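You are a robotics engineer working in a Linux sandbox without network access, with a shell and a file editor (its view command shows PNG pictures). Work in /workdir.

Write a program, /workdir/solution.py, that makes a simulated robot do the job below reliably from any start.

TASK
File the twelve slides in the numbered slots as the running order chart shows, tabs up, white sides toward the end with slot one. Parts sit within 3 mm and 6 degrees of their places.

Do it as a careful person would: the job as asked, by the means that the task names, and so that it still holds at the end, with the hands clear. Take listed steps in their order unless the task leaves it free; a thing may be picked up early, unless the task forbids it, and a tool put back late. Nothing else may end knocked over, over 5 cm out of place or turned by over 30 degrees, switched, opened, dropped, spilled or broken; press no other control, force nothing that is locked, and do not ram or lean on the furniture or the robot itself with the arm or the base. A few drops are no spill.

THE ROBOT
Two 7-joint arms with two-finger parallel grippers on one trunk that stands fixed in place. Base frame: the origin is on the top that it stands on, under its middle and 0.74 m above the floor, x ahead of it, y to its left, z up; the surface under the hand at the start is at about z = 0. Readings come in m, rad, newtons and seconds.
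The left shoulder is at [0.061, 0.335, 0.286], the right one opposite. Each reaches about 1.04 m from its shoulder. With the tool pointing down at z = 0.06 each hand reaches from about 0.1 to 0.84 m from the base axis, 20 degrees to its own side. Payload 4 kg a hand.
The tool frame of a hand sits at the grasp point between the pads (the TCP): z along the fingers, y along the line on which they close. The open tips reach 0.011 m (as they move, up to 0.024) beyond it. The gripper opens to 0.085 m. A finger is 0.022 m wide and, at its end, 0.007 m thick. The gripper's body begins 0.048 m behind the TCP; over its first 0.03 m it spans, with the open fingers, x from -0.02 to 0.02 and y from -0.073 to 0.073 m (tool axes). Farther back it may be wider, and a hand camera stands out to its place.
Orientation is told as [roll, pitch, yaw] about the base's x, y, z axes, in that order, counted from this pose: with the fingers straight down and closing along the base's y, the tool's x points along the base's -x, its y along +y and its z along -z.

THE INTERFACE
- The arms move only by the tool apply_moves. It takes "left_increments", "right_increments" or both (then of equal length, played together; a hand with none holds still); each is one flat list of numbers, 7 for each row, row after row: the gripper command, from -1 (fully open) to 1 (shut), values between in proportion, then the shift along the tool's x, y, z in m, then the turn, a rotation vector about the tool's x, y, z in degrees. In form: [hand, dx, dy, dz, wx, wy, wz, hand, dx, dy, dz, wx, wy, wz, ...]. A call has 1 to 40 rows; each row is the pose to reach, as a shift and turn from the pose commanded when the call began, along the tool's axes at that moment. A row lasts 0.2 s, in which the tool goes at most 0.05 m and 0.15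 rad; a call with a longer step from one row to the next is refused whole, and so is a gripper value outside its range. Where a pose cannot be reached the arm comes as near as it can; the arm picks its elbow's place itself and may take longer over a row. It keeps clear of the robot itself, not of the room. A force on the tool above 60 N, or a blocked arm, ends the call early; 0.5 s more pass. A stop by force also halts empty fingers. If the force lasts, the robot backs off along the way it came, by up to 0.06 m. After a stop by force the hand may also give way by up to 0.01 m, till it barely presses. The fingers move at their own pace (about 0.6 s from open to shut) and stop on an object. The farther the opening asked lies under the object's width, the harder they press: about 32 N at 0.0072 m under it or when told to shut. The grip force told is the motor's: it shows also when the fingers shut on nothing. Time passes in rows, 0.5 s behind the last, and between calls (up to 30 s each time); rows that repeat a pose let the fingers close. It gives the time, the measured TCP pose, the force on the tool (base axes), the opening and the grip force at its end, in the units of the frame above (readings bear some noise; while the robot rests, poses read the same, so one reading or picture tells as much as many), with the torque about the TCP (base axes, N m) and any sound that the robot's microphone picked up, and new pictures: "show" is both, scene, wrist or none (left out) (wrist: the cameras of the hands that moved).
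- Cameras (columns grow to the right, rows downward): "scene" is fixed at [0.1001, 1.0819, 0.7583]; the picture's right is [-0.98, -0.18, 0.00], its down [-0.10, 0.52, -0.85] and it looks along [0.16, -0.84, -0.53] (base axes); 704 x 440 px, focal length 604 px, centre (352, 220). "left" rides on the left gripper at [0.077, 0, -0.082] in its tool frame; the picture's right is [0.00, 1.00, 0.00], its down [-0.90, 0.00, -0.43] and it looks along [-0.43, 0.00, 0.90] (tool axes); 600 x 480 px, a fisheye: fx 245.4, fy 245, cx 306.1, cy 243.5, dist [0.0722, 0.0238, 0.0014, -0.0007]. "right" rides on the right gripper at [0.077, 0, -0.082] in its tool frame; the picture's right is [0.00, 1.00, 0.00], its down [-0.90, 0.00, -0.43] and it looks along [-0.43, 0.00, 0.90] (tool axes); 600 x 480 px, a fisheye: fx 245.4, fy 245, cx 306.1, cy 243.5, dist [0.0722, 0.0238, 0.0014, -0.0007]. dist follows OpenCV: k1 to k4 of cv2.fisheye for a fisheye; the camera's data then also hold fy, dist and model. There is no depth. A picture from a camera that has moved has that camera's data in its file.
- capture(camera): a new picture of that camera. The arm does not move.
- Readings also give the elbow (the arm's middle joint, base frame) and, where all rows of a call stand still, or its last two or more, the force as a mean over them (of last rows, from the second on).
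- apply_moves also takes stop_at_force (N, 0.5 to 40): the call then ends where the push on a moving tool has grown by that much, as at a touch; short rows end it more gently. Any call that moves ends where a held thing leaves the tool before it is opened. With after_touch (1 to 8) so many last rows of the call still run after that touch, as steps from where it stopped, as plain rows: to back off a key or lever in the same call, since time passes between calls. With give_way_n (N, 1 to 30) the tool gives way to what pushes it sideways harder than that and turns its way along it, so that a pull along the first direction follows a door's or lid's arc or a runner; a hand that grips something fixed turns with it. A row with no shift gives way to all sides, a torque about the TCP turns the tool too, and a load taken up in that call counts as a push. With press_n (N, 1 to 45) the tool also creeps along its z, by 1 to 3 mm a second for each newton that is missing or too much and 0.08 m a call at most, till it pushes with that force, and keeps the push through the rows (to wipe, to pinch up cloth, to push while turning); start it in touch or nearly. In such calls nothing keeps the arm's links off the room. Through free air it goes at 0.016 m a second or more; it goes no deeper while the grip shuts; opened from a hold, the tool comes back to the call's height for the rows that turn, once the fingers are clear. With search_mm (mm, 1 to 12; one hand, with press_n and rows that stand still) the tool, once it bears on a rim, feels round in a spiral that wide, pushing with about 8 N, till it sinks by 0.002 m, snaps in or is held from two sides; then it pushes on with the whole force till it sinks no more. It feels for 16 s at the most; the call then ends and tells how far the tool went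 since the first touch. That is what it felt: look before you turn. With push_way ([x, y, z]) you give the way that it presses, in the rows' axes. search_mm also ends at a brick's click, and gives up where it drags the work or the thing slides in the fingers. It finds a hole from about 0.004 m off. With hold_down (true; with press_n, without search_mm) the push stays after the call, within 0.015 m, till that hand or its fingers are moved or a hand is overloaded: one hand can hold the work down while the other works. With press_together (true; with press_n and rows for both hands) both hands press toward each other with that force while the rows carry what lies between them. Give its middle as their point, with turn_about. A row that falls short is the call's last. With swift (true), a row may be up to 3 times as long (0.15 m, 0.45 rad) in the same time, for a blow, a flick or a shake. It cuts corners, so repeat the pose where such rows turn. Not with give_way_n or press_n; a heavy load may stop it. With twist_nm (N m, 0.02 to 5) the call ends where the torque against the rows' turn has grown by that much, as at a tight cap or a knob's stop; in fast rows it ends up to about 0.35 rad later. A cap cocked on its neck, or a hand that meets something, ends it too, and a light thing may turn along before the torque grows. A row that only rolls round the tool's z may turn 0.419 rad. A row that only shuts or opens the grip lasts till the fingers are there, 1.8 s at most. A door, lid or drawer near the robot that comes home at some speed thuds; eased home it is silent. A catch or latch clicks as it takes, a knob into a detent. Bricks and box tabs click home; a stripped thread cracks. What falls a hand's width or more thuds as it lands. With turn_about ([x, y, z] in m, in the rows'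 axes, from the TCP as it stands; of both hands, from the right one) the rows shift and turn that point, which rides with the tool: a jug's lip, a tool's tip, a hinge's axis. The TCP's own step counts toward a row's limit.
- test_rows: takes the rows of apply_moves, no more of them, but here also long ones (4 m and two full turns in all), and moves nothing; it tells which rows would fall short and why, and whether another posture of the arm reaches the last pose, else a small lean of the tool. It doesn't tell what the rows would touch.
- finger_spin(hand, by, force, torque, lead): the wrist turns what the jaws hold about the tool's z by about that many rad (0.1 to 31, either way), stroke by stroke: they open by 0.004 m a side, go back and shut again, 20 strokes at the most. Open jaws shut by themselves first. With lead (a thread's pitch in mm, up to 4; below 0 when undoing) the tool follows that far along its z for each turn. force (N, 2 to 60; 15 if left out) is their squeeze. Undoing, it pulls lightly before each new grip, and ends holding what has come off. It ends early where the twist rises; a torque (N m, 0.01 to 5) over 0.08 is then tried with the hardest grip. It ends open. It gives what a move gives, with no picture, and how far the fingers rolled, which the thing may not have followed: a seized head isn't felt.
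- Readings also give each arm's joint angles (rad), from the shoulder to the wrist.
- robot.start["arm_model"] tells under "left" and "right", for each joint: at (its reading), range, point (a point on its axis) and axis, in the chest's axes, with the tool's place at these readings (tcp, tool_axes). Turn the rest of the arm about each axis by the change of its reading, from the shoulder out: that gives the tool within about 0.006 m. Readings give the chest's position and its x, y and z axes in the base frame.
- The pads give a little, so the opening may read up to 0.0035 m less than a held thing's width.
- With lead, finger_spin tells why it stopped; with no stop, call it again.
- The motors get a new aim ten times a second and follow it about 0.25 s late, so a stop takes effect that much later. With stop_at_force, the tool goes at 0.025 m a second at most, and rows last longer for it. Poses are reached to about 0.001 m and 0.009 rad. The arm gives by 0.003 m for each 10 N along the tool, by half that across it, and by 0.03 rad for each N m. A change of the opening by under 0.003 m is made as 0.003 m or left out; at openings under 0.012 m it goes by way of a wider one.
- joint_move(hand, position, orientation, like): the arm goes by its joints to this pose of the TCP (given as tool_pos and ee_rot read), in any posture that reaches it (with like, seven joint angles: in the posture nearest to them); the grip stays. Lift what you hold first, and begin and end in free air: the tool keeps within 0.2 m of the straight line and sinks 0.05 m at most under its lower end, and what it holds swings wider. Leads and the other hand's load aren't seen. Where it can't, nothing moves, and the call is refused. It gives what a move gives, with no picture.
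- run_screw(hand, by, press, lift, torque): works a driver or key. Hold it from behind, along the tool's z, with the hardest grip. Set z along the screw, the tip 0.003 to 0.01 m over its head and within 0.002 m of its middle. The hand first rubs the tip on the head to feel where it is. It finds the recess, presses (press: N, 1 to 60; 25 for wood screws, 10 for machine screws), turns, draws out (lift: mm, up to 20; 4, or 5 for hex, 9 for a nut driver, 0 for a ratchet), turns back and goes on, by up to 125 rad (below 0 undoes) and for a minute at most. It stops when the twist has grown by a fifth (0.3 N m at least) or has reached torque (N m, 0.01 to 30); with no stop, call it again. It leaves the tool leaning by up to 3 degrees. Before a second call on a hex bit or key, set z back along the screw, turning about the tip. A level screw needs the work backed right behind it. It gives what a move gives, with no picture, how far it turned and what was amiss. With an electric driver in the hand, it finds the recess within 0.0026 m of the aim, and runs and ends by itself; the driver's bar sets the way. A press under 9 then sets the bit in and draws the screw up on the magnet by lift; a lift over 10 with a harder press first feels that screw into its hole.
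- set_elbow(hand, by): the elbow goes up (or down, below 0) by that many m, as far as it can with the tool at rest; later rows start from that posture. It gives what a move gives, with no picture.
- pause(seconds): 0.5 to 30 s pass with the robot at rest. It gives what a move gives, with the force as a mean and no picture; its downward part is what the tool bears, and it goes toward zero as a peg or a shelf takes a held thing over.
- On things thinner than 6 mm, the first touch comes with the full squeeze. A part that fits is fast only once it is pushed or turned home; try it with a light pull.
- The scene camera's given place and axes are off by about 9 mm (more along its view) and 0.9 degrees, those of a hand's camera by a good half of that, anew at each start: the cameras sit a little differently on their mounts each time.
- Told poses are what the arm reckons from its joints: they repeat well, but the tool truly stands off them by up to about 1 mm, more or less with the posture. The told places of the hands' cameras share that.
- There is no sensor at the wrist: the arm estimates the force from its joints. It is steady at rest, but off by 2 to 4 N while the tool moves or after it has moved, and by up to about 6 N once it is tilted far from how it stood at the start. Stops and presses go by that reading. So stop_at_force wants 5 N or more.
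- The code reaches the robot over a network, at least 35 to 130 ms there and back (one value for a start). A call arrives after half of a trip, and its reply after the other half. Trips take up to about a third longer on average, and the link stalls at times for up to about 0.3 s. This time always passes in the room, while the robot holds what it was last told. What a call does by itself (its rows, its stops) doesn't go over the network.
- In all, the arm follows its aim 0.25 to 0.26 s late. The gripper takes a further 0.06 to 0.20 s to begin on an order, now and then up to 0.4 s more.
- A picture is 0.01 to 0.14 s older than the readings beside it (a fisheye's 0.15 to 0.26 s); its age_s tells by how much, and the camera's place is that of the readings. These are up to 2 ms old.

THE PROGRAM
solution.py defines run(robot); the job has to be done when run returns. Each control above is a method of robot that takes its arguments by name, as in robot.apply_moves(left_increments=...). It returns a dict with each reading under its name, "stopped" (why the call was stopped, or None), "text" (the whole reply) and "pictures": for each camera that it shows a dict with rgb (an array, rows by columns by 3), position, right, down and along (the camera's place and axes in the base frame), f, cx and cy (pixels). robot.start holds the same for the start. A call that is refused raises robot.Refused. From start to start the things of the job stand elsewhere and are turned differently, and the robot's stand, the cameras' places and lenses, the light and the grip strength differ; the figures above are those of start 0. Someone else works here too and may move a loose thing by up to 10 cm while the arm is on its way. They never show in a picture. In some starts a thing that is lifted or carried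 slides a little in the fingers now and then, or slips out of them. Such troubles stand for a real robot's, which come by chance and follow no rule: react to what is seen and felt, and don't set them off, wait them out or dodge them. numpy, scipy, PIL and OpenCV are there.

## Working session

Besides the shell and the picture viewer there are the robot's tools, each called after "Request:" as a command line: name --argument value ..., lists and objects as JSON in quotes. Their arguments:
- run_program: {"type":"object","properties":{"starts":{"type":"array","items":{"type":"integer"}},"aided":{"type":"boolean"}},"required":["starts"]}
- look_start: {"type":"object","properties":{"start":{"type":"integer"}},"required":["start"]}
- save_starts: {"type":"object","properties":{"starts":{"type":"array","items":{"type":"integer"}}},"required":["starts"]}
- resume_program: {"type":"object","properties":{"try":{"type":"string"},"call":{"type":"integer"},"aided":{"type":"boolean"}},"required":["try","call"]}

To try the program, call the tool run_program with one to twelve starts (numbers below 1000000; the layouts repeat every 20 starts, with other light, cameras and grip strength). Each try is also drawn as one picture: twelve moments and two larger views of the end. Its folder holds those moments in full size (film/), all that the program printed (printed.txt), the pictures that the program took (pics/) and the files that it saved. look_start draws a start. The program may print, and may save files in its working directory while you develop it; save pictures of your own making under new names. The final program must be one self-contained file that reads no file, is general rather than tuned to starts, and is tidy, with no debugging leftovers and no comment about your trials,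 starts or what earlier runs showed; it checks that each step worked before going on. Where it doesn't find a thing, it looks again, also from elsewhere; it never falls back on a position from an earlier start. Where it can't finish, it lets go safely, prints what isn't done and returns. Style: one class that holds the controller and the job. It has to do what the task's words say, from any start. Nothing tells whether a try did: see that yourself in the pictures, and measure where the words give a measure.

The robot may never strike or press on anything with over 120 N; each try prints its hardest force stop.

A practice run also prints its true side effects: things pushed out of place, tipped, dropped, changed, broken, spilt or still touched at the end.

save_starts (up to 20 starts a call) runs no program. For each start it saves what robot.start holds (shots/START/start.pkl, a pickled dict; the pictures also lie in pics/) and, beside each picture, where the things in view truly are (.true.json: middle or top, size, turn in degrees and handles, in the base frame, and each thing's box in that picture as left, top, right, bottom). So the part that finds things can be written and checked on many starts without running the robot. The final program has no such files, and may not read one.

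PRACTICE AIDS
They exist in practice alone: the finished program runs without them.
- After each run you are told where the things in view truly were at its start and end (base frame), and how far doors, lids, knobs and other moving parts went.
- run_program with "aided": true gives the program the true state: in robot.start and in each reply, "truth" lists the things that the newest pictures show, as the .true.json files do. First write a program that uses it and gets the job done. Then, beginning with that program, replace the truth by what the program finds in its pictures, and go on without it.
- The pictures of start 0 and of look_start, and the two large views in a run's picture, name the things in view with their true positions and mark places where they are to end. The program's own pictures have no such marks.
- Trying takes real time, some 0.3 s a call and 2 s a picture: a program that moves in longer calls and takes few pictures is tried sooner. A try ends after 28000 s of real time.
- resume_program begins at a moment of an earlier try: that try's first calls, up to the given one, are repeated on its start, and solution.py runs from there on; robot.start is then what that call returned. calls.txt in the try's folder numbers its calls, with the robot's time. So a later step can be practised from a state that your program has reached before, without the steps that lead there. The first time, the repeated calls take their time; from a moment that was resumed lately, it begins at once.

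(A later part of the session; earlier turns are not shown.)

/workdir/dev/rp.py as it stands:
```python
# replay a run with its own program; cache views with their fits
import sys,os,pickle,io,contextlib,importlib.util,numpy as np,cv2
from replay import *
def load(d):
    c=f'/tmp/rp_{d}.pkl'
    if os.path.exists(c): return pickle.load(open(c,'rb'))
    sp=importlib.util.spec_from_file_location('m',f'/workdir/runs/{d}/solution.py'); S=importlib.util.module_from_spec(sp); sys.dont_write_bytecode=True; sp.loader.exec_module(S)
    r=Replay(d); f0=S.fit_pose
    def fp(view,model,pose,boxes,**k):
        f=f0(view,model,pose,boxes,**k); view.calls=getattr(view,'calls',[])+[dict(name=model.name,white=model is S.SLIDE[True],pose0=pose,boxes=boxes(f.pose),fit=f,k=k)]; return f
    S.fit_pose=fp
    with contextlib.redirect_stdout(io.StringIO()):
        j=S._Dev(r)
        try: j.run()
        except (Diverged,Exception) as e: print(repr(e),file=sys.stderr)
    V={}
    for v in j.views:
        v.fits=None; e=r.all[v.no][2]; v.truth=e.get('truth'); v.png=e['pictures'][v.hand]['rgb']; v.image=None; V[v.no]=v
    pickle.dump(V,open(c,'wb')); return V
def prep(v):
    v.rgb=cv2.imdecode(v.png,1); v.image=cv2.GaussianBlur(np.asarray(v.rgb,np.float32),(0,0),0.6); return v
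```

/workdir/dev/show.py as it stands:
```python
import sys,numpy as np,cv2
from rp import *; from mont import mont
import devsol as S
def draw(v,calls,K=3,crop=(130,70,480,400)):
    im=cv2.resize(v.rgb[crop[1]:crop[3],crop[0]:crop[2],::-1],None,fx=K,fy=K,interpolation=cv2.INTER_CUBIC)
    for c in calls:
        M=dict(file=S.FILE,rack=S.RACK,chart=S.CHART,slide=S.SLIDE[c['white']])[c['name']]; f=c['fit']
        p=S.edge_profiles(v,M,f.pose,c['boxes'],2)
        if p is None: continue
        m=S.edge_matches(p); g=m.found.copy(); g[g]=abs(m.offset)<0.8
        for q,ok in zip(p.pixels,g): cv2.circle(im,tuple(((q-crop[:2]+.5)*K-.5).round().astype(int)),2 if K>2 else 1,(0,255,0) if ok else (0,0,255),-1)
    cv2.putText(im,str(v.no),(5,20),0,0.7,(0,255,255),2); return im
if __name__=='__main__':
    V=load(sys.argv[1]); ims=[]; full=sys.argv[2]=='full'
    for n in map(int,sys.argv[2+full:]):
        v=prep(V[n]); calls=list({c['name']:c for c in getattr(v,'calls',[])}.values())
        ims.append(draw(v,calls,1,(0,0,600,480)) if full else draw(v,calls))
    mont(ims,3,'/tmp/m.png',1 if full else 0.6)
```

```bash
cd /workdir/runs; grep -v '^\s*$' 010_start5/printed.txt | cut -c1-300 | tail -n +91; cd ../dev; cat > tx.py <<'E'
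import sys,pickle
L=pickle.load(open(f'/workdir/runs/{sys.argv[1]}/log.pkl','rb'))
for i in map(int,sys.argv[2:]):
    n,k,o=L[i]; print('---',i,n,{a:(len(b)//7 if 'incr' in a else b) for a,b in k.items()}); print(o and o['text'][:900])
E
python3 tx.py 010_start5 127 128 129 130 131; python3 tx.py 010_start1 238; grep -B6 -A12 "\[238\]" ../runs/010_start1/printed.txt | cut -c1-150;  grep -B4 -A6 "\[68\]" ../runs/010_start4/printed.txt | cut -c1-150; python3 show.py 010_start5 62 65 73 114 120 123
```

```text
   fit #126 file sup 0.98 sh 0.99 n 168 d [-0.3  1.7  0.5] [-0.7 -0.1 -1.3]
   fit #126 file sup 0.00 sh 0.21 n 38 d [-4.3 -6.8 -6.4] [0.  0.2 5.8]
   fit #126 file sup 0.00 sh 0.58 n 101 d [ -2.2 -14.6   0. ] [ 0.   0.3 -1.4]
   fit #126 file sup 0.07 sh 0.15 n 52 d [ 4.8  5.1 -2.8] [-0.1  0.2 -3.9]
   [129] stop: stopped in row 9 (left hand): the held thing left the tool; the commanded pose is now the measured one
   SOUND ['heard: thud, thud']
   joint_move left
Traceback (most recent call last):
  File "solution.py", line 1168, in run
    j = _Dev(r); j.run()
                 ~~~~~^^
  File "solution.py", line 1103, in run
    self.file_slide(slide)
    ~~~~~~~~~~~~~~~^^^^^^^
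  File "solution.py", line 1097, in file_slide
    raise RuntimeError(f"slide {slide.number + 1} would not go into its slot")
RuntimeError: slide 1 would not go into its slot
  cpu 19.2 calls 132
--- 127 apply_moves {'left_increments': 5}
time: 177.7
left_tool_pos: [0.2806, 0.1508, 0.2377]
left_ee_rot: [0.004, 0.171, 2.456]
left_force: [-0.9, 0.0, -1.4]
left_ft_torque: [-0.1, -0.14, 0.02]
left_finger_gap: 0.05
left_grip_force: 32.0
left_joint angles: [-0.323, -0.117, -0.88, 2.182, -0.15, 0.871, 0.213]
left_elbow: [0.0059, 0.3199, 0.703]
right_tool_pos: [0.2287, -0.6923, 0.2602]
right_ee_rot: [-0.004, 0.0, 2.011]
right_force: [1.4, -0.9, 2.8]
right_ft_torque: [0.13, 0.13, 0.11]
right_finger_gap: 0.0853
right_grip_force: 0.1
right_joint angles: [-1.21, 0.267, -0.087, 1.703, 0.021, 1.171, -0.014]
right_elbow: [0.0939, -0.435, 0.692]
left joints allow a turn about the tool's z of: [2.967, -4.712]
chest position: [-0.0, -0.0001, 0.2857]
chest axes: [[1.0, 0.0, 0.0], [0.0, 1.0, 0.0], [0.0, 0.0, 1.0]]
--- 128 apply_moves {'left_increments': 2}
time: 178.7
left_tool_pos: [0.2805, 0.1509, 0.2375]
left_ee_rot: [0.004, 0.171, 2.456]
left_force: [-0.9, 0.0, -1.4]
left_mean force: [-0.9, 0.0, -1.35]
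left_ft_torque: [-0.09, -0.13, 0.01]
left_finger_gap: 0.05
left_grip_force: 32.1
left_joint angles: [-0.325, -0.117, -0.88, 2.182, -0.15, 0.869, 0.213]
left_elbow: [0.0059, 0.3199, 0.703]
right_tool_pos: [0.2287, -0.6923, 0.2602]
right_ee_rot: [-0.004, 0.0, 2.011]
right_force: [1.4, -1.1, 2.8]
right_mean force: [1.14, -1.06, 2.85]
right_ft_torque: [0.16, 0.14, 0.1]
right_finger_gap: 0.0853
right_grip_force: 0.1
right_joint angles: [-1.21, 0.267, -0.087, 1.703, 0.021, 1.171, -0.014]
right_elbow: [0.0939, -0.435, 0.692]
left joints allow a turn about the tool's z of: [2.967, -4.712]
chest position: [-0.0, -0.0001, 0.2857]
chest axes: [[1.0, 0.0, 0.0], [0.0, 1.0, 0.0], [0.0, 0.0, 1.0]]
--- 129 apply_moves {'left_increments': 21}
time: 180.8
left_tool_pos: [0.3906, 0.3465, 0.2482]
left_ee_rot: [0.003, 0.105, -3.093]
left_force: [-0.9, -1.2, -1.4]
left_ft_torque: [0.08, -0.12, 0.07]
left_finger_gap: 0.0404
left_grip_force: 0.0
left_joint angles: [-0.6, 0.08, -0.578, 2.0, 0.052, 0.969, -0.049]
left_elbow: [0.082, 0.353, 0.7049]
right_tool_pos: [0.2286, -0.6924, 0.2602]
right_ee_rot: [-0.004, 0.0, 2.011]
right_force: [1.3, -1.1, 3.1]
right_ft_torque: [0.16, 0.13, 0.11]
right_finger_gap: 0.0853
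right_grip_force: 0.0
right_joint angles: [-1.21, 0.267, -0.087, 1.703, 0.021, 1.171, -0.014]
right_elbow: [0.0939, -0.4361, 0.6919]
left joints allow a turn about the tool's z of: [3.142, -2.967]
chest position: [-0.0, -0.0001, 0.2857]
chest axes: [[1.0, 0.0, 0.0], [0.0, 1.0, 0.0], [0.0, 0.0, 1.0]]
heard: thud, thud
stopped in row 9 (left hand): the held thing left the tool; the commanded pose is now the measured one
--- 130 apply_moves {'left_increments': 2}
time: 181.8
left_tool_pos: [0.3902, 0.3462, 0.2599]
left_ee_rot: [0.002, 0.107, -3.095]
left_force: [0.0, -0.8, -1.8]
left_ft_torque: [-0.06, -0.05, 0.13]
left_finger_gap: 0.0404
left_grip_force: 0.0
left_joint angles: [-0.604, 0.063, -0.576, 1.976, 0.04, 1.009, -0.037]
left_elbow: [0.0749, 0.348, 0.706]
right_tool_pos: [0.2287, -0.6923, 0.2603]
right_ee_rot: [-0.004, 0.0, 2.011]
right_force: [1.2, -1.1, 2.5]
right_ft_torque: [0.15, 0.13, 0.13]
right_finger_gap: 0.0853
right_grip_force: 0.1
right_joint angles: [-1.21, 0.267, -0.087, 1.703, 0.021, 1.171, -0.014]
right_elbow: [0.094, -0.435, 0.6921]
left joints allow a turn about the tool's z of: [3.142, -2.967]
chest position: [-0.0, -0.0001, 0.2857]
chest axes: [[1.0, 0.0, 0.0], [0.0, 1.0, 0.0], [0.0, 0.0, 1.0]]
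--- 131 joint_move {'hand': 'left', 'position': [0.22904730469627976, 0.69242311481466, 0.26], 'orientation': [0.0, -2.220446049250313e-16, -2.0071286397934784], 'like': [np.float64(-1.1344640137963142), 0.3, -0.2, 1.7, 0.05, 1.2, 0.0]}
time: 184.8
left_tool_pos: [0.2296, 0.6924, 0.2599]
left_ee_rot: [0.001, 0.002, -2.011]
left_force: [-0.1, -0.5, 0.2]
left_ft_torque: [-0.09, 0.06, -0.04]
left_finger_gap: 0.0404
left_grip_force: 0.1
left_joint angles: [-1.196, 0.267, -0.075, 1.703, 0.019, 1.169, -0.016]
left_elbow: [0.0958, 0.4351, 0.6922]
right_tool_pos: [0.2286, -0.6923, 0.2603]
right_ee_rot: [-0.004, 0.0, 2.011]
right_force: [1.3, -1.2, 3.0]
right_ft_torque: [0.16, 0.14, 0.12]
right_finger_gap: 0.0853
right_grip_force: 0.1
right_joint angles: [-1.21, 0.267, -0.087, 1.703, 0.021, 1.171, -0.014]
right_elbow: [0.094, -0.435, 0.6921]
chest position: [-0.0, -0.0001, 0.2857]
chest axes: [[1.0, 0.0, 0.0], [0.0, 1.0, 0.0], [0.0, 0.0, 1.0]]
--- 238 apply_moves {'left_increments': 11, 'stop_at_force': 6.0}
time: 331.8
left_tool_pos: [0.368, 0.1004, 0.0931]
left_ee_rot: [0.0, 0.004, 0.422]
left_force: [-0.8, 1.2, -0.2]
left_ft_torque: [-0.25, -0.1, 0.28]
left_finger_gap: 0.0502
left_grip_force: 33.4
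left_joint angles: [-0.119, 0.908, -1.243, 1.99, 1.016, 1.065, 1.11]
left_elbow: [0.3841, 0.3789, 0.55]
right_tool_pos: [0.2299, -0.6928, 0.2595]
right_ee_rot: [0.0, 0.0, 2.009]
right_force: [0.7, 0.4, -0.3]
right_ft_torque: [0.17, -0.18, -0.04]
right_finger_gap: 0.0851
right_grip_force: 0.1
right_joint angles: [-0.614, 0.3, 0.686, 1.723, -0.202, 1.19, 0.222]
right_elbow: [0.161, -0.409, 0.687]
left joints allow a turn about the tool's z of: [2.094, -6.283]
chest position: [0.0, -0.0001, 0.2857]
chest axes: [[1.0, 0.0, 0.0], [0.0, 1.0, 0.0], [0.0, 0.0, 1.0]]
stopped in row 4 (left hand): the force on the tool changed by as much as was asked; the commanded pose now lies on the row's line, as far 
   hold #229 ok 1 sh 1.00 best 1.00 d [ 0.2 -0.3  0. ] [-0.2  0.2 -0.2]
  insert file 8 call 231
   hold #232 ok 1 sh 0.97 best 0.97 d [-0.2  0.   0.3] [-0.1  0.1 -0.3]
   fit #232 file sup 1.00 sh 1.00 n 121 d [-0.6  0.2 -0.1] [-0.1  0.1  0. ]
   hold #235 ok 1 sh 0.92 best 0.92 d [ 0.   0.1 -0.1] [-0.  -0.2 -0. ]
   fit #235 file sup 1.00 sh 1.00 n 106 d [ 0.2  0.5 -0.7] [ 0.1  0.1 -0. ]
   [238] stop: stopped in row 4 (left hand): the force on the tool changed by as much as was asked; the commanded pose now li
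  insert file 8 call 242
   hold #243 ok 1 sh 0.96 best 0.96 d [-0.1 -0.1 -0.3] [0.  0.2 0. ]
   fit #243 file sup 1.00 sh 1.00 n 120 d [-0.  -0.5  0.7] [-0.2  0.2  0. ]
   hold #246 ok 1 sh 0.94 best 0.94 d [-0.2 -0.1  0.3] [ 0.1 -0.3  0.1]
   fit #246 file sup 1.00 sh 1.00 n 108 d [-0.2 -0.  -0.3] [-0.   0.1  0.1]
   fit #254 file sup 1.00 sh 1.00 n 128 d [ 0.   0.1 -0.1] [-0.1  0.1 -0. ]
   fit #254 slide sup 0.00 sh 0.76 n 34 d [-0.8 -0.1  0.3] [-0.   1.9  0.2]
SLIDE 9 call 256 left dark lean -10 t 348
   fit #257 rack sup 1.00 sh 1.00 n 69 d [0.3 0.3 0.2] [ 0.1  0.  -0.1]
   hold #264 ok 1 sh 0.93 best 0.93 d [ 0.4 -0.5  0.1] [ 0.1  0.3 -0.1]
  insert file 9 call 266
   hold #267 ok 1 sh 0.87 best 0.87 d [-0.   0.3 -0.1] [-0.1 -0.1 -0.1]
   hold #62 ok 1 sh 0.82 best 0.85 d [ 0.5  0.2 -4.1] [ 0.2  0.2 -0.6]
   fit #62 file sup 1.00 sh 1.00 n 168 d [ 2.8 -2.3 -0.1] [-0.  -0.1  0. ]
   hold #65 ok 1 sh 0.83 best 0.84 d [-0.3  0.  -0.3] [ 0.1 -0.2 -0.3]
   fit #65 file sup 1.00 sh 1.00 n 138 d [ 0.1 -0.1  0.3] [ 0.  -0.1 -0.1]
   [68] stop: stopped in row 4 (left hand): the force on the tool changed by as much as was asked; the commanded pose now li
  insert file 1 call 72
   hold #73 ok 1 sh 0.84 best 0.85 d [-0.2  0.2  0. ] [-0.1 -0.1  0.1]
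   fit #73 file sup 1.00 sh 1.00 n 168 d [-1.   0.7 -0.8] [-0.1 -0.1  0.1]
   hold #76 ok 1 sh 0.84 best 0.84 d [ 0.3 -0.   0.1] [0.1 0.  0.1]
   fit #76 file sup 1.00 sh 1.00 n 138 d [ 0.7 -0.6  0.5] [-0. -0. -0.]
   fit #84 file sup 1.00 sh 1.00 n 138 d [-0.2  0.2 -0.2] [-0.  -0.1  0. ]RuntimeError('slide 1 would not go into its slot')
```

View /tmp/m.png

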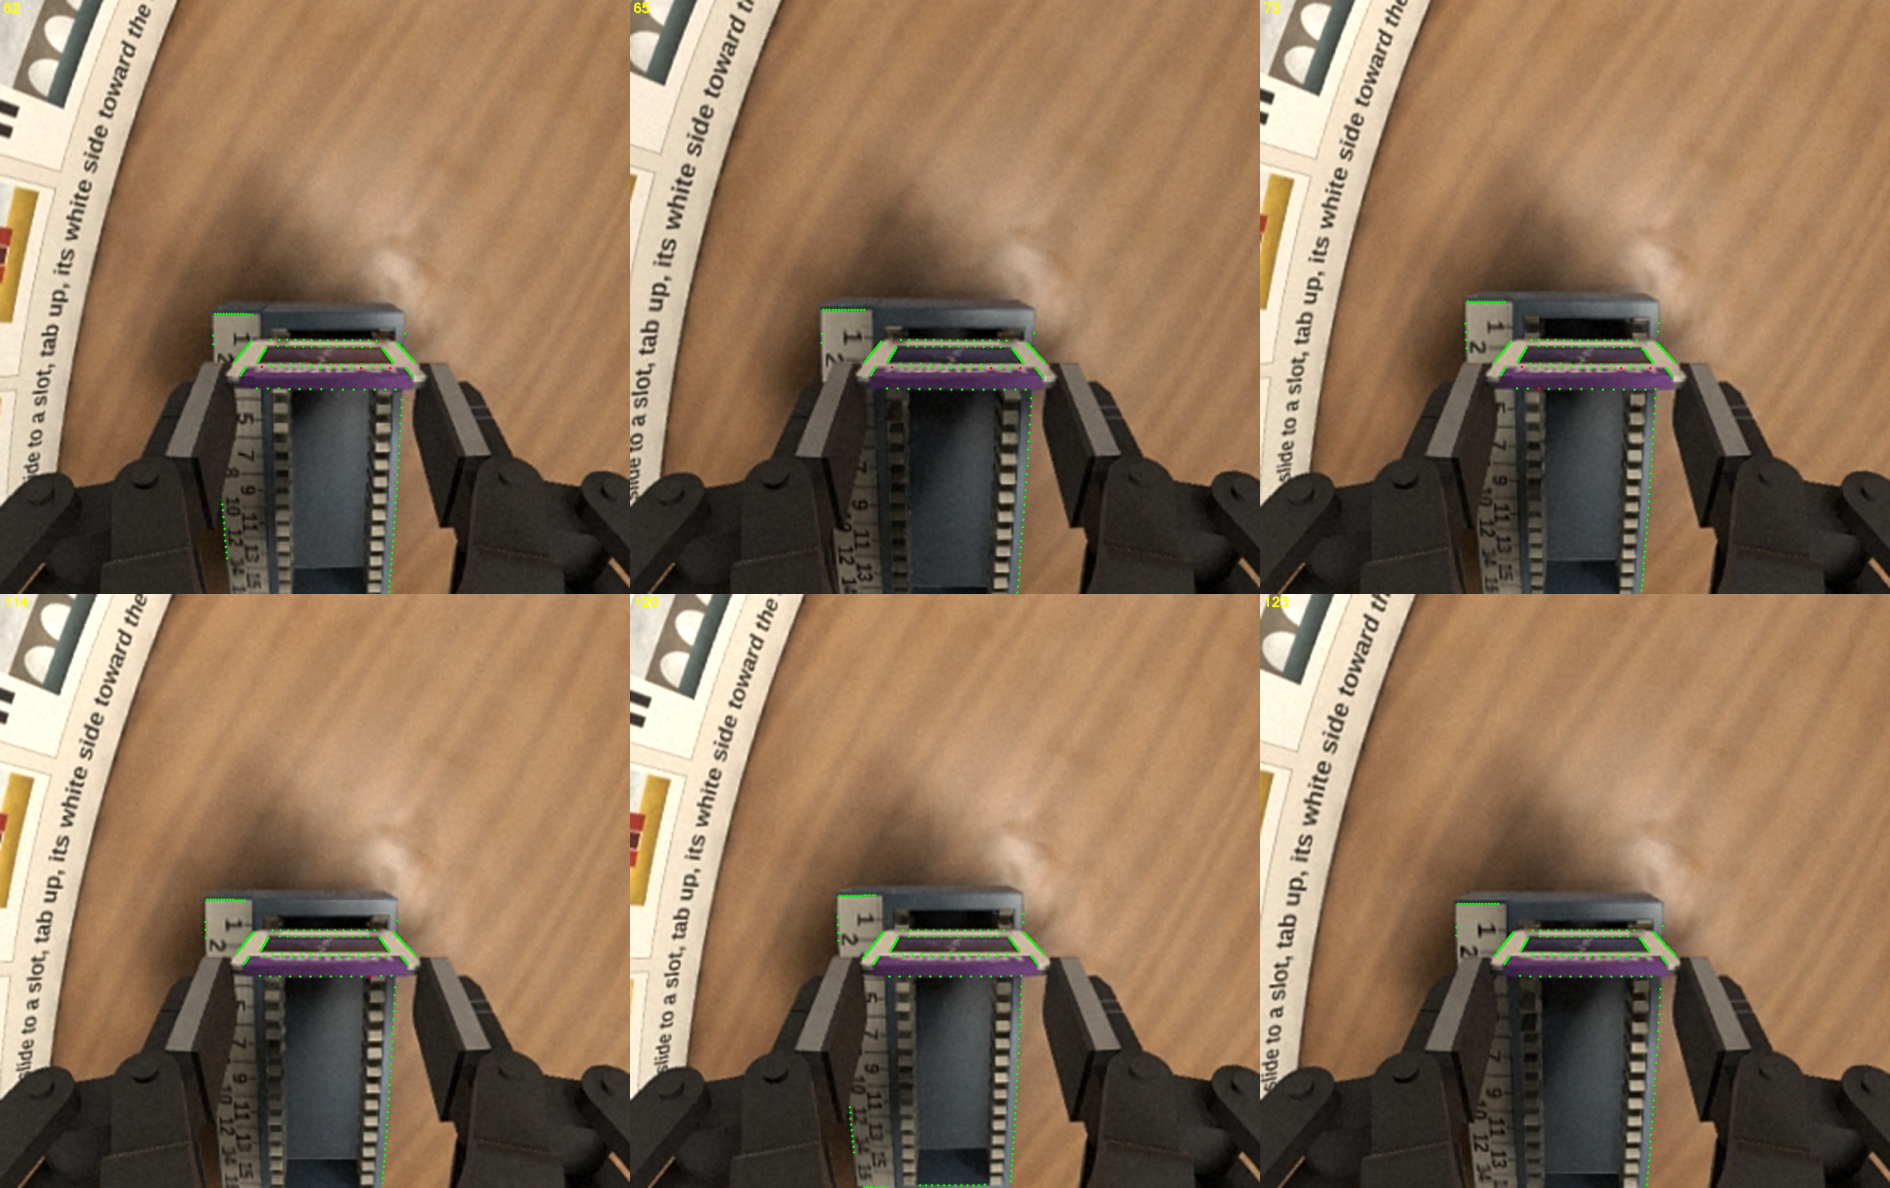

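```bash
cd /workdir/dev && wc -l p1_geo.py p2_ctl.py p3_job.py tail.py && cat p1_geo.py
```

```text
  511 p1_geo.py
  373 p2_ctl.py
  226 p3_job.py
   62 tail.py
 1172 total
"""File twelve slides in the numbered slots in the order that the chart shows.

The hand cameras find the racks, the file and the chart by fitting edge models, and
calibrate their own mounts on the racks. Each slide is taken by its side edges, near one
border of the pads, so that the fingers stay clear of the slide filed before it.

Frames: a slide's white side faces its -x and its tab is at +z. The file's x runs from slot
one to the last slot, a rack's from its low step to its high step, and the chart's away
from the reader. All three have their origin on the table.
"""
from itertools import product
from types import SimpleNamespace as Record

import cv2
import numpy as np
from scipy.optimize import linear_sum_assignment
from scipy.spatial.transform import Rotation

X, Y, Z = np.eye(3)
inv = np.linalg.inv
norm = np.linalg.norm
rad = np.radians


# ---------------------------------------------------------------- geometry

def shift(x=0.0, y=0.0, z=0.0):
    pose = np.eye(4)
    pose[:3, 3] = x, y, z
    return pose


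def turn(axis, angle):
    return nudge(np.r_[0.0, 0.0, 0.0, axis * angle])


def nudge(step):
    """The pose given by a shift and a rotation vector."""
    pose = shift(*step[:3])
    pose[:3, :3] = cv2.Rodrigues(np.array(step[3:], float))[0]
    return pose


def step_between(start, end):
    """The shift and rotation vector from start to end, in the axes of start."""
    change = inv(start) @ end
    return np.r_[change[:3, 3], Rotation.from_matrix(change[:3, :3]).as_rotvec()]


def apply(pose, points):
    return np.asarray(points) @ pose[:3, :3].T + pose[:3, 3]


def wrap(angle):
    return (angle + np.pi) % (2 * np.pi) - np.pi


def heading(pose):
    return np.arctan2(pose[1, 0], pose[0, 0])


def on_table(pose):
    return shift(pose[0, 3], pose[1, 3]) @ turn(Z, heading(pose))


def grid(xs, ys, zs):
    return np.array(list(product(*map(np.atleast_1d, (xs, ys, zs)))), float)


def box(low, high):
    """A box as its pose and half sizes."""
    low, high = np.array(low), np.array(high)
    return shift(*(low + high) / 2), abs(high - low) / 2


def carried(pose, boxes):
    return [(pose @ centre, half) for centre, half in boxes]


def hidden(eye, points, boxes):
    """Which of the points lie behind one of the boxes."""
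    result = np.zeros(len(points), bool)
    for pose, half in boxes:
        start = (eye - pose[:3, 3]) @ pose[:3, :3]
        ray = (points - eye) @ pose[:3, :3] + 1e-12
        a, b = (-half - start) / ray, (half - start) / ray
        enter, leave = np.minimum(a, b).max(1), np.maximum(a, b).min(1)
        result |= (enter < leave) & (enter < 0.997) & (enter > 0)
    return result


def clearance(points, radii, boxes):
    """The least distance between the given spheres and the boxes."""
    gaps = [norm(np.maximum(abs((points - pose[:3, 3]) @ pose[:3, :3]) - half, 0), axis=-1) - radii
            for pose, half in boxes]
    return np.min(gaps)


def minimise(residuals, slack, scale):
    """Robust Gauss-Newton fit of parameters that are expected within slack of zero."""
    x = np.zeros(len(slack))
    for _ in range(4):
        r = residuals(x * slack)
        jacobian = np.array([residuals((x + 1e-3 * d) * slack) - r for d in np.eye(len(x))]).T / 1e-3
        weighted = jacobian.T / (1 + (r / scale) ** 2) / PIXEL_NOISE ** 2
        x -= np.linalg.solve(weighted @ jacobian + np.eye(len(x)), weighted @ r + x)
    return x * slack


# ---------------------------------------------------------------- the hand

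HANDS = ("left", "right")
POINT_DOWN = turn(Y, np.pi)
FULL_OPENING = 0.085
PAD_WIDTH = 0.022
TIP = 0.021                     # how far the fingertips reach past the TCP around a slide
APPROACH_OPENING = 0.063
RELEASE_OPENING = 0.060
HOLD_OPENING = 0.040
TOUCH_FORCE = 6.0
HOVER = 0.06                    # a slide lifted so far out of the file clears the others
TRAVEL_HEIGHT = 0.17
WRIST_RANGE = (0.255, 0.722)    # the distances from the shoulder that the wrist can keep
MAX_SWIVEL = rad(160)           # the tool's turn from the middle of the last joint's range
PIXEL_NOISE = 0.6

# Spheres (x, y, z, radius) in the tool frame: knuckles, palm, cameras and wrist.
HAND_SPHERES = np.array([
    [0, 0.042, -0.035, 0.018], [0, -0.042, -0.035, 0.018],
    [0, 0.050, -0.070, 0.022], [0, -0.050, -0.070, 0.022],
    [0, 0, -0.090, 0.042], [0, 0, -0.150, 0.045], [0.083, 0, -0.092, 0.022],
    [0.060, 0.025, -0.160, 0.030], [0.060, -0.025, -0.160, 0.030],
    [0, 0, -0.220, 0.048], [0, 0, -0.310, 0.060]])
FINGER_SPHERES = np.array([[0, 0.036, 0.008, 0.014], [0, -0.036, 0.008, 0.014]])
SLIDE_SPHERES = np.c_[grid(0, [-0.02, 0, 0.02], [-0.02, 0.02]), np.full(6, 0.007)]

# The camera mast between the two arms, in the base frame.
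MAST = [box([-0.09, -0.042, 0], [0.045, 0.042, 0.07]), box([-0.10, -0.028, 0.06], [0.07, 0.028, 0.115]),
        (shift(0.035, 0, 0.095) @ turn(Y, rad(-38)) @ shift(z=0.3), np.array([0.02, 0.02, 0.3]))]


def gripper_boxes(opening):
    """What the gripper hides from its camera, in the tool frame."""
    boxes = [box([-0.02, -0.05, -0.115], [0.02, 0.05, -0.049])]
    for side in (-1, 1):
        inner = side * opening / 2
        boxes.append(box([-0.012, inner - side * 0.001, -0.03], [0.012, inner + side * 0.012, 0.022]))
        boxes.append(box([-0.016, inner + side * 0.002, -0.04], [0.016, inner + side * 0.040, -0.021]))
        boxes.append(box([-0.021, side * min(opening / 2 - 0.008, 0.018), -0.07], [0.021, inner + side * 0.045, -0.033]))
    return boxes


# ---------------------------------------------------------------- the things

# What an edge looks like: the colour weights by which its inside exceeds its outside.
BRIGHTER = np.array([0.3, 0.4, 0.3])
WHITER = np.array([0.0, 0.3, 0.7])
BLUER = np.array([-1.0, 0.0, 1.0])
DIFFERENT = np.zeros(3)
WHITE, SLATE = 0, 1             # the cues of the coarse search


def edge(a, b, inward, look, count, group, slopes=(-9, 9)):
    """Points on an edge, one to a row.

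    The edge counts only where the line of sight leans to its inward side by a slope in
    the given range: the wall under an edge changes its looks. A fit has to match every group.
    """
    a, b = np.array(a, float), np.array(b, float)
    points = a + np.linspace(0.06, 0.94, count)[:, None] * (b - a)
    rest = np.r_[(b - a) / norm(b - a), inward, look, slopes, group]
    return np.c_[points, np.tile(rest, (count, 1))]


def edge_table(rows):
    table = np.vstack(rows)
    return Record(point=table[:, :3], along=table[:, 3:6], inward=table[:, 6:9], look=table[:, 9:12],
                  slopes=table[:, 12:14], group=table[:, 14])


def marks(points, cue, weight):
    """Places where the coarse search expects a cue, or with a negative weight its absence."""
    return [(*point, cue, weight / len(points)) for point in points]


def ring(x0, x1, y0, y1, heights):
    return np.vstack([grid([x0, x1], np.linspace(y0, y1, 6)[1:-1], heights),
                      grid(np.linspace(x0, x1, 6)[1:-1], [y0, y1], heights)])


SLIDE_HALF = 0.025
SLIDE_FACE = 0.0015
SLIDE_BOX = box([-0.003, -0.0265, -0.025], [0.003, 0.0265, 0.0265])
RIM = 0.038
PITCH = 0.009
WINDOW = grid(0, np.linspace(-0.45, 0.45, 15), np.linspace(-0.29, 0.29, 10))    # in picture widths


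def file_model():
    end, side, inner_end, ledge = 0.0797, 0.0301, 0.0721, 0.0348
    label_end, label_in, label_out = 0.07785, -0.0306, -0.0507
    rows = [edge([-label_end, label_out, ledge], [label_end, label_out, ledge], Y, BRIGHTER, 40, 0),
            edge([-label_end, label_in, ledge], [label_end, label_in, ledge], -Y, BRIGHTER, 30, 0, (-0.08, 9)),
            edge([-end, -side, RIM], [end, -side, RIM], Y, -BRIGHTER, 30, 0, (0.2, 9)),
            edge([-end, side, RIM], [end, side, RIM], -Y, BLUER, 40, 1, (0, 9)),
            edge([-end, side, RIM], [end, side, RIM], -Y, WHITER, 40, 1, (-9, -0.12))]
    for s in (-1, 1):
        rows += [edge([s * label_end, label_out, ledge], [s * label_end, label_in - 0.002, ledge],
                      -s * X, BRIGHTER, 14, 2),
                 edge([s * end, -side, RIM], [s * end, side, RIM], -s * X, BLUER, 18, 2, (0, 9)),
                 edge([s * inner_end, -0.019, RIM], [s * inner_end, 0.019, RIM], s * X, WHITER, 12, 2, (-9, -0.12))]
    along = np.linspace(-0.07, 0.07, 8)
    return Record(
        name="file", edges=edge_table(rows), size=0.1, top=RIM, depth=0.032,
        marks=marks(grid(along, [-0.045, -0.036], RIM), WHITE, 1.0)
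        + marks(grid(along, [-0.012, 0, 0.012, 0.027], RIM), SLATE, 1.0)
        + marks(grid(along, [-0.012, 0.012], RIM), WHITE, -0.5)
        + marks(ring(-0.092, 0.092, -0.064, 0.042, [0, RIM]), WHITE, -1.0)
        + marks(ring(-0.092, 0.092, -0.064, 0.042, [0, RIM]), SLATE, -1.0),
        solids=[box([-0.0795, -0.03, 0], [0.0795, 0.03, RIM - 0.0003])],
        bulk=[box([-0.08, -0.052, 0], [0.08, 0.03, 0.056])],
        slots=[shift((k - 7.5) * PITCH, 0, 0.031) for k in range(16)])


def rack_model():
    end, side, low, high = 0.12, 0.04995, 0.016, 0.04
    rows = [edge([0, -end, high], [0, end, high], X, WHITER, 30, 3, (-9, -0.2))]
    for slopes in ((0, 9), (-9, -0.2)):
        rows += [edge([-side, -end, low], [-side, end, low], X, WHITER, 40, 0, slopes),
                 edge([side, -end, high], [side, end, high], -X, WHITER, 40, 0, slopes)]
        for s in (-1, 1):
            rows += [edge([-side, s * end, low], [-0.005, s * end, low], -s * Y, WHITER, 12, 1, slopes),
                     edge([0, s * end, high], [side, s * end, high], -s * Y, WHITER, 12, 2, slopes)]
    along = np.linspace(-0.11, 0.11, 9)
    return Record(
        name="rack", edges=edge_table(rows), size=0.13, top=high, depth=0.01,
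        marks=marks(grid([-0.043, -0.018], along, low), WHITE, 1.0)
        + marks(grid([0.008, 0.02, 0.043], along, high), WHITE, 1.0)
        + marks(ring(-0.062, 0.062, -0.132, 0.132, [0, high]), WHITE, -2.0),
        solids=[box([0.0005, -0.1195, 0], [0.0495, 0.1195, high - 0.0005]),
                box([-0.0495, -0.1195, 0], [0.0005, 0.1195, low - 0.0005])],
        bulk=[box([-0.05, -0.12, 0], [0, 0.12, low]), box([0, -0.12, 0], [0.05, 0.12, high]),
              box([-0.036, -0.108, 0], [-0.028, 0.108, 0.056]), box([0.028, -0.108, 0], [0.036, 0.108, 0.08])],
        slots=[shift(x, y, z) for x, z in ((-0.032, 0.031), (0.032, 0.055)) for y in (-0.082, 0, 0.082)])


# The chart's board, with z up its slope, and the middles of its pictures in reading order.
BOARD = shift(z=0.003) @ turn(Y, rad(30))
CELLS = [np.array([0, 0.1398 - 0.1014 * column, 0.2218 - 0.0816 * row]) for row in range(3) for column in range(4)]


def chart_model():
    def line(a, b, inward, look, count, group):
        return edge(apply(BOARD, a), apply(BOARD, b), apply(BOARD, inward), look, count, group)

    rows = [line([0, -0.21, 0], [0, 0.21, 0], Z, WHITER, 30, 0)]
    rows += [line([0, s * 0.2114, 0], [0, s * 0.2114, 0.3], -s * Y, WHITER, 20, 0) for s in (-1, 1)]
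    for cell in CELLS:
        rows += [line(cell + [0, s * 0.0311, -0.02], cell + [0, s * 0.0311, 0.02], -s * Y, -BRIGHTER, 4, 1)
                 for s in (-1, 1)]
        rows += [line(cell + [0, -0.03, z], cell + [0, 0.03, z], inward, -BRIGHTER, 4, 2)
                 for z, inward in ((-0.0207, Z), (0.0434, -Z))]
    across = np.linspace(-0.19, 0.19, 9)
    paper = np.vstack([grid(0, across, 0.03), grid(0, [-0.197, -0.085, 0.018, 0.12, 0.2], [0.03, 0.113, 0.196])])
    pictures = np.vstack([grid(0, [cell[1] - 0.018, cell[1] + 0.018], cell[2] - 0.008) for cell in CELLS[4:]])
    outside = np.vstack([grid(0, [-0.225, 0.225], [0.03, 0.05, 0.113]), grid(0, across, -0.015)])
    return Record(
        name="chart", edges=edge_table(rows), size=0.22, slots=[],
        marks=marks(apply(BOARD, paper), WHITE, 2.0) + marks(apply(BOARD, pictures), WHITE, -1.0)
        + marks(apply(BOARD, outside), WHITE, -1.0),
        solids=carried(BOARD, [box([0.002, -0.21, 0], [0.006, 0.21, 0.3])]),
        bulk=carried(BOARD, [box([0, -0.212, 0], [0.12, 0.212, 0.305])]))


def slide_model(white):
    """The edges of a slide as seen from above on its white or its dark side."""
    x = -SLIDE_FACE if white else SLIDE_FACE
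    ink = -BRIGHTER if white else DIFFERENT
    top, foot, tab_side, tab_foot, window_foot = 0.0255, -0.0241, 0.0208, 0.0161, -0.0128
    side, window_side, window_top = (0.0249, 0.0185, 0.0121) if white else (0.0247, 0.0178, 0.0116)
    rows = [edge([-x, -0.019, top], [-x, 0.019, top], x * X / SLIDE_FACE, DIFFERENT, 14, 0),
            edge([x, -0.019, tab_foot], [x, 0.019, tab_foot], Z, ink, 14, 0),
            edge([x, -0.017, window_top], [x, 0.017, window_top], -Z, ink, 12, 0),
            edge([x, -0.017, window_foot], [x, 0.017, window_foot], Z, ink, 12, 1),
            edge([x, -0.021, foot], [x, 0.021, foot], Z, DIFFERENT, 14, 1)]
    for s in (-1, 1):
        rows += [edge([x, s * side, -0.022], [x, s * side, 0.021], -s * Y, DIFFERENT, 16, 2),
                 edge([x, s * tab_side, tab_foot], [x, s * tab_side, top], -s * Y, ink, 5, 2),
                 edge([x, s * window_side, -0.011], [x, s * window_side, 0.011], -s * Y, ink, 10, 2)]
    return Record(name="slide", edges=edge_table(rows), solids=[], slots=[])


FILE, RACK, CHART = file_model(), rack_model(), chart_model()
SLIDE = {white: slide_model(white) for white in (True, False)}


def grasp_on_slide(white_side, lean):
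    """The tool's pose in a slide's frame; a positive lean takes the wrist to the white side.

    The pads overhang the white face only a little, and their tips end above the file's rim.
    """
    depth = min(0.0125, 0.0152 + PAD_WIDTH * np.sin(lean))
    corner = shift(-0.0047 + depth * max(np.tan(lean), 0), 0, SLIDE_HALF - depth)
    return corner @ turn(Y, -lean) @ shift(PAD_WIDTH / 2, 0, TIP) @ turn(Z, 0 if white_side else np.pi) @ POINT_DOWN


# ---------------------------------------------------------------- pictures

def project(view, points, camera=None):
    """The pixels at which a fisheye view shows the points."""
    camera = view.camera if camera is None else camera
    local = (points - camera[:3, 3]) @ camera[:3, :3]
    radius = np.hypot(local[..., 0], local[..., 1]) + 1e-12
    angle = np.minimum(np.arctan2(radius, local[..., 2]), 1.5)
    bent = angle * np.polyval(np.r_[view.distortion[::-1], 1], angle ** 2)
    return local[..., :2] * (bent / radius)[..., None] * view.focal + view.centre


def sample(image, pixels):
    """The image at the pixels, which may come in an array of any shape."""
    flat = pixels.reshape(-1, 2).astype(np.float32)
    block = np.resize(flat, (len(flat) // 1000 + 1, 1000, 2))
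    values = cv2.remap(image, block, None, cv2.INTER_CUBIC, borderMode=cv2.BORDER_REPLICATE)
    return values.reshape(block.size // 2, -1)[:len(flat)].reshape(*pixels.shape[:-1], -1)


def in_sight(view, points, boxes):
    pixels = project(view, points)
    height, width = view.image.shape[:2]
    inside = (pixels > 5).all(1) & (pixels < [width - 6, height - 6]).all(1)
    inside &= norm(pixels - view.centre, axis=1) < 285
    return inside & ~hidden(view.camera[:3, 3], points, view.boxes + boxes)


def edge_profiles(view, model, pose, boxes, reach):
    """For each edge point in sight, how much the picture looks like that edge along its normal."""
    edges = model.edges
    sight = apply(inv(pose), view.camera[:3, 3]) - edges.point
    slope = np.clip((sight * edges.inward).sum(1) / np.maximum(sight[:, 2], 1e-3), -8, 8)
    keep = (slope > edges.slopes[:, 0]) & (slope < edges.slopes[:, 1])
    keep &= in_sight(view, apply(pose, edges.point), boxes)
    if keep.sum() < 8:
        return None
    points, look = edges.point[keep], edges.look[keep]
    pixels = project(view, apply(pose, points))
    tangents = project(view, apply(pose, points + 1e-3 * edges.along[keep])) - pixels
    tangents /= norm(tangents, axis=1, keepdims=True)
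    normals = tangents[:, ::-1] * [1, -1]
    inward = project(view, apply(pose, points + 1e-3 * edges.inward[keep])) - pixels
    normals *= np.sign((inward * normals).sum(1, keepdims=True))
    offsets = np.arange(-reach - 0.5, reach + 0.6, 0.5)
    line = pixels[:, None] + offsets[:, None] * normals[:, None]
    colours = np.mean([sample(view.image, line + t * tangents[:, None]) for t in (-1, 0, 1)], axis=0)
    change = colours[:, 2:] - colours[:, :-2]
    response = np.where(look.any(1)[:, None], (change * look[:, None]).sum(2), norm(change, axis=2) / 1.6)
    floor = 2.0 + 0.012 * colours[:, 1:-1].mean(2)
    return Record(points=points, pixels=pixels, normals=normals, group=edges.group[keep],
                  offsets=offsets[1:-1], response=response, strength=np.maximum(response, 0) / floor)


def edge_matches(profiles):
    """The nearest strong peak of each profile, to a fraction of a pixel."""
    r, offsets = profiles.response, profiles.offsets
    peak = (r[:, 1:-1] >= r[:, :-2]) & (r[:, 1:-1] >= r[:, 2:]) & (profiles.strength[:, 1:-1] > 1)
    merit = peak * np.sqrt(profiles.strength[:, 1:-1]) * np.exp(-(offsets[1:-1] / offsets[-1]) ** 2)
    found = merit.max(1) > 0
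    rows, best = np.flatnonzero(found), merit.argmax(1)[found] + 1
    a, b, c = r[rows, best - 1], r[rows, best], r[rows, best + 1]
    offset = offsets[best] + 0.25 * (a - c) / np.minimum(a - 2 * b + c, -1e-6)
    normals = profiles.normals[found]
    return Record(found=found, offset=offset, points=profiles.points[found], normals=normals,
                  pixels=profiles.pixels[found] + offset[:, None] * normals)


def misfit(view, matches, pose, camera=None):
    return ((project(view, apply(pose, matches.points), camera) - matches.pixels) * matches.normals).sum(1)


def search_pose(view, model, pose, boxes, spans):
    """The pose within the spans (of shift and turn) at which the most edges show."""
    probe = edge_profiles(view, model, pose, boxes, 1)
    if probe is None:
        return pose
    axes = np.flatnonzero(spans)
    sway = np.array([misfit(view, probe, pose @ nudge(np.eye(6)[k] * spans[k] * 0.01)) * 100 for k in axes])
    counts = np.clip(np.percentile(abs(sway), 85, axis=1) / 1.1, 1, 14 if len(axes) < 4 else 6).astype(int)
    trials = np.array(list(product(*[np.linspace(-1, 1, 2 * n + 1) for n in counts])))
    reach = int(min(abs(sway).sum(0).max(), 45)) + 2
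    profiles = edge_profiles(view, model, pose, boxes, reach)
    grain = max(0.5, 0.8 * (np.percentile(abs(sway), 85, axis=1) / counts).max())
    merit = cv2.GaussianBlur(np.tanh(profiles.strength / 3), (0, 1), 2 * grain)
    index = np.clip(np.rint(2 * (trials @ sway + reach)).astype(int), 0, merit.shape[1] - 1)
    scores = merit[np.arange(len(merit)), index].mean(1) * (1 - 0.04 * (trials ** 2).sum(1))
    step = np.zeros(6)
    step[axes] = trials[scores.argmax()] * np.array(spans)[axes]
    return pose @ nudge(step)


def fit_pose(view, model, pose, boxes, spans, slack):
    """Fit a model to a view. The support is the matched share of its worst group of edges.

    boxes(pose) lists what may hide the edges.
    """
    anchor = pose = search_pose(view, model, pose, boxes(pose), spans)
    for reach in (4, 2.5, 2, 2):
        profiles = edge_profiles(view, model, pose, boxes(pose), reach)
        matches = profiles and edge_matches(profiles)
        if profiles is None or len(matches.points) < 8:
            return Record(pose=pose, support=0.0, share=0.0, matches=None)
        step = minimise(lambda s: misfit(view, matches, anchor @ nudge(s)), np.array(slack), reach / 4)
        pose = anchor @ nudge(step)
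    good = matches.found.copy()
    good[good] = abs(misfit(view, matches, pose)) < 0.8
    shares = [good[profiles.group == g].sum() / max((profiles.group == g).sum(), 10) for g in range(3)]
    return Record(pose=pose, support=min(shares), share=good.mean(), matches=matches)


def table_colour(view):
    points = grid(np.linspace(0.1, 0.55, 30), np.linspace(-0.6, 0.6, 70), 0)
    points = points[in_sight(view, points, [])]
    if len(points) < 50:
        return np.median(view.image.reshape(-1, 3), axis=0)
    return np.median(sample(view.image, project(view, points)), axis=0)


def cue_image(view):
    """How white, and how slate grey, each pixel is next to the wooden table."""
    tone = np.log((np.maximum(view.image, 0) + 8) / (table_colour(view) + 8))
    cool = np.clip((tone[..., 2] - tone[..., 0] - 0.15) / 0.25, 0, 1)
    light = np.clip((tone.min(2) + 0.35) / 0.3, 0, 1)
    return np.dstack([cool * light, cool * (1 - light)]).astype(np.float32)


def coarse_poses(views, model, area, boxes, count):
    """The likeliest poses of a thing on the table within area (x0, x1, y0, y1), best first."""
    cell, border = 0.004, int((model.size + 0.06) / 0.004)
    xs = area[0] + cell * np.arange(-border, (area[1] - area[0]) / cell + border)
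    ys = area[2] + cell * np.arange(-border, (area[3] - area[2]) / cell + border)
    plan = np.stack(np.meshgrid(xs, ys, indexing="ij"), -1).reshape(-1, 2)
    cues = [cue_image(view) for view in views]
    maps = {}
    for height in {round(mark[2], 3) for mark in model.marks}:
        points = np.c_[plan, np.full(len(plan), height)]
        total, weight = 0, 1e-3
        for view, cue in zip(views, cues):
            sight = view.camera[:3, 3] - points
            trust = in_sight(view, points, boxes) * (sight[:, 2] / norm(sight, axis=1)) ** 4
            total, weight = total + trust[:, None] * sample(cue, project(view, points)), weight + trust
        maps[height] = (total / weight[:, None]).reshape(len(xs), len(ys), 2).transpose(2, 0, 1).astype(np.float32)
    yaws = rad(np.arange(-180, 180, 4))
    rows, columns = len(xs) - 2 * border, len(ys) - 2 * border
    scores = np.zeros((len(yaws), rows, columns), np.float32)
    for score, yaw in zip(scores, yaws):
        cos, sin = np.cos(yaw), np.sin(yaw)
        for x, y, z, cue, weight in model.marks:
            i, j = border + round((cos * x - sin * y) / cell), border + round((sin * x + cos * y) / cell)
            score += weight * maps[round(z, 3)][cue, i:i + rows, j:j + columns]
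    poses = []
    for _ in range(count):
        k, i, j = np.unravel_index(scores.argmax(), scores.shape)
        poses.append(shift(xs[i + border], ys[j + border]) @ turn(Z, yaws[k]))
        scores[abs(wrap(yaws - yaws[k])) < rad(40), max(i - 12, 0):i + 13, max(j - 12, 0):j + 13] = -9
    return poses


def appearance(view, boxes, pose, tab, window, paper):
    """What a view shows of a picture, given by points in the pose's frame; None if it is hidden.

    The tab's colour is measured against the points of white paper, which are in the base frame.
    """
    tab, window = apply(pose, tab), apply(pose, window)
    paper = paper[in_sight(view, paper, boxes)]
    if len(paper) < 4 or not in_sight(view, np.vstack([tab, window]), boxes).all():
        return None
    white = np.percentile(sample(view.image, project(view, paper)), 75, axis=0)
    colour = np.median(sample(view.image, project(view, tab)), axis=0)
    pixels = project(view, window)
    picture = sample(view.image, pixels) / white
    picture -= picture.mean(0)
    return Record(tone=np.log((np.maximum(colour, 0) + 0.12 * white) / white), picture=picture / norm(picture),
                  white=white, size=np.linalg.svd(pixels - pixels.mean(0), compute_uv=False)[1])


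def cell_appearance(view, boxes, chart, cell):
    paper = apply(chart @ BOARD, cell + grid(0, [-0.034, 0.035, 0.05], [-0.02, 0.028, 0.04]))
    return appearance(view, boxes, chart @ BOARD @ shift(*cell),
                      grid(0, np.linspace(-0.028, 0.028, 12), [0.0275, 0.0345, 0.0415]), 0.0605 * WINDOW, paper)


def slide_appearance(view, boxes, pose, paper):
    """A slide's appearance, with the side that shows and the brightness of its frame."""
    side = np.sign(apply(inv(pose), view.camera[:3, 3])[0])
    face = pose @ shift(side * SLIDE_FACE)
    seen = appearance(view, boxes, face, grid(0, np.linspace(-0.016, 0.016, 9), SLIDE_HALF), 0.0365 * WINDOW, paper)
    if seen:
        frame = sample(view.image, project(view, apply(face, grid(0, [-0.0217, 0.0217], [-0.006, 0, 0.006]))))
        seen.side, seen.frame = side, np.median(frame / seen.white)
    return seen


def blend(sights):
    """One appearance out of several, by how large each view showed the picture."""
    weights = [seen.size ** 3 for seen in sights]
    return Record(tone=np.average([seen.tone for seen in sights], 0, weights),
                  picture=np.average([seen.picture for seen in sights], 0, weights))


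def unlikeness(a, b):
    tone = a.tone - b.tone
    likeness = (a.picture * b.picture).sum() / norm(a.picture) / norm(b.picture)
    return 2 * norm(tone - tone.mean()) + 0.5 * abs(tone.mean()) + 1 - likeness
```

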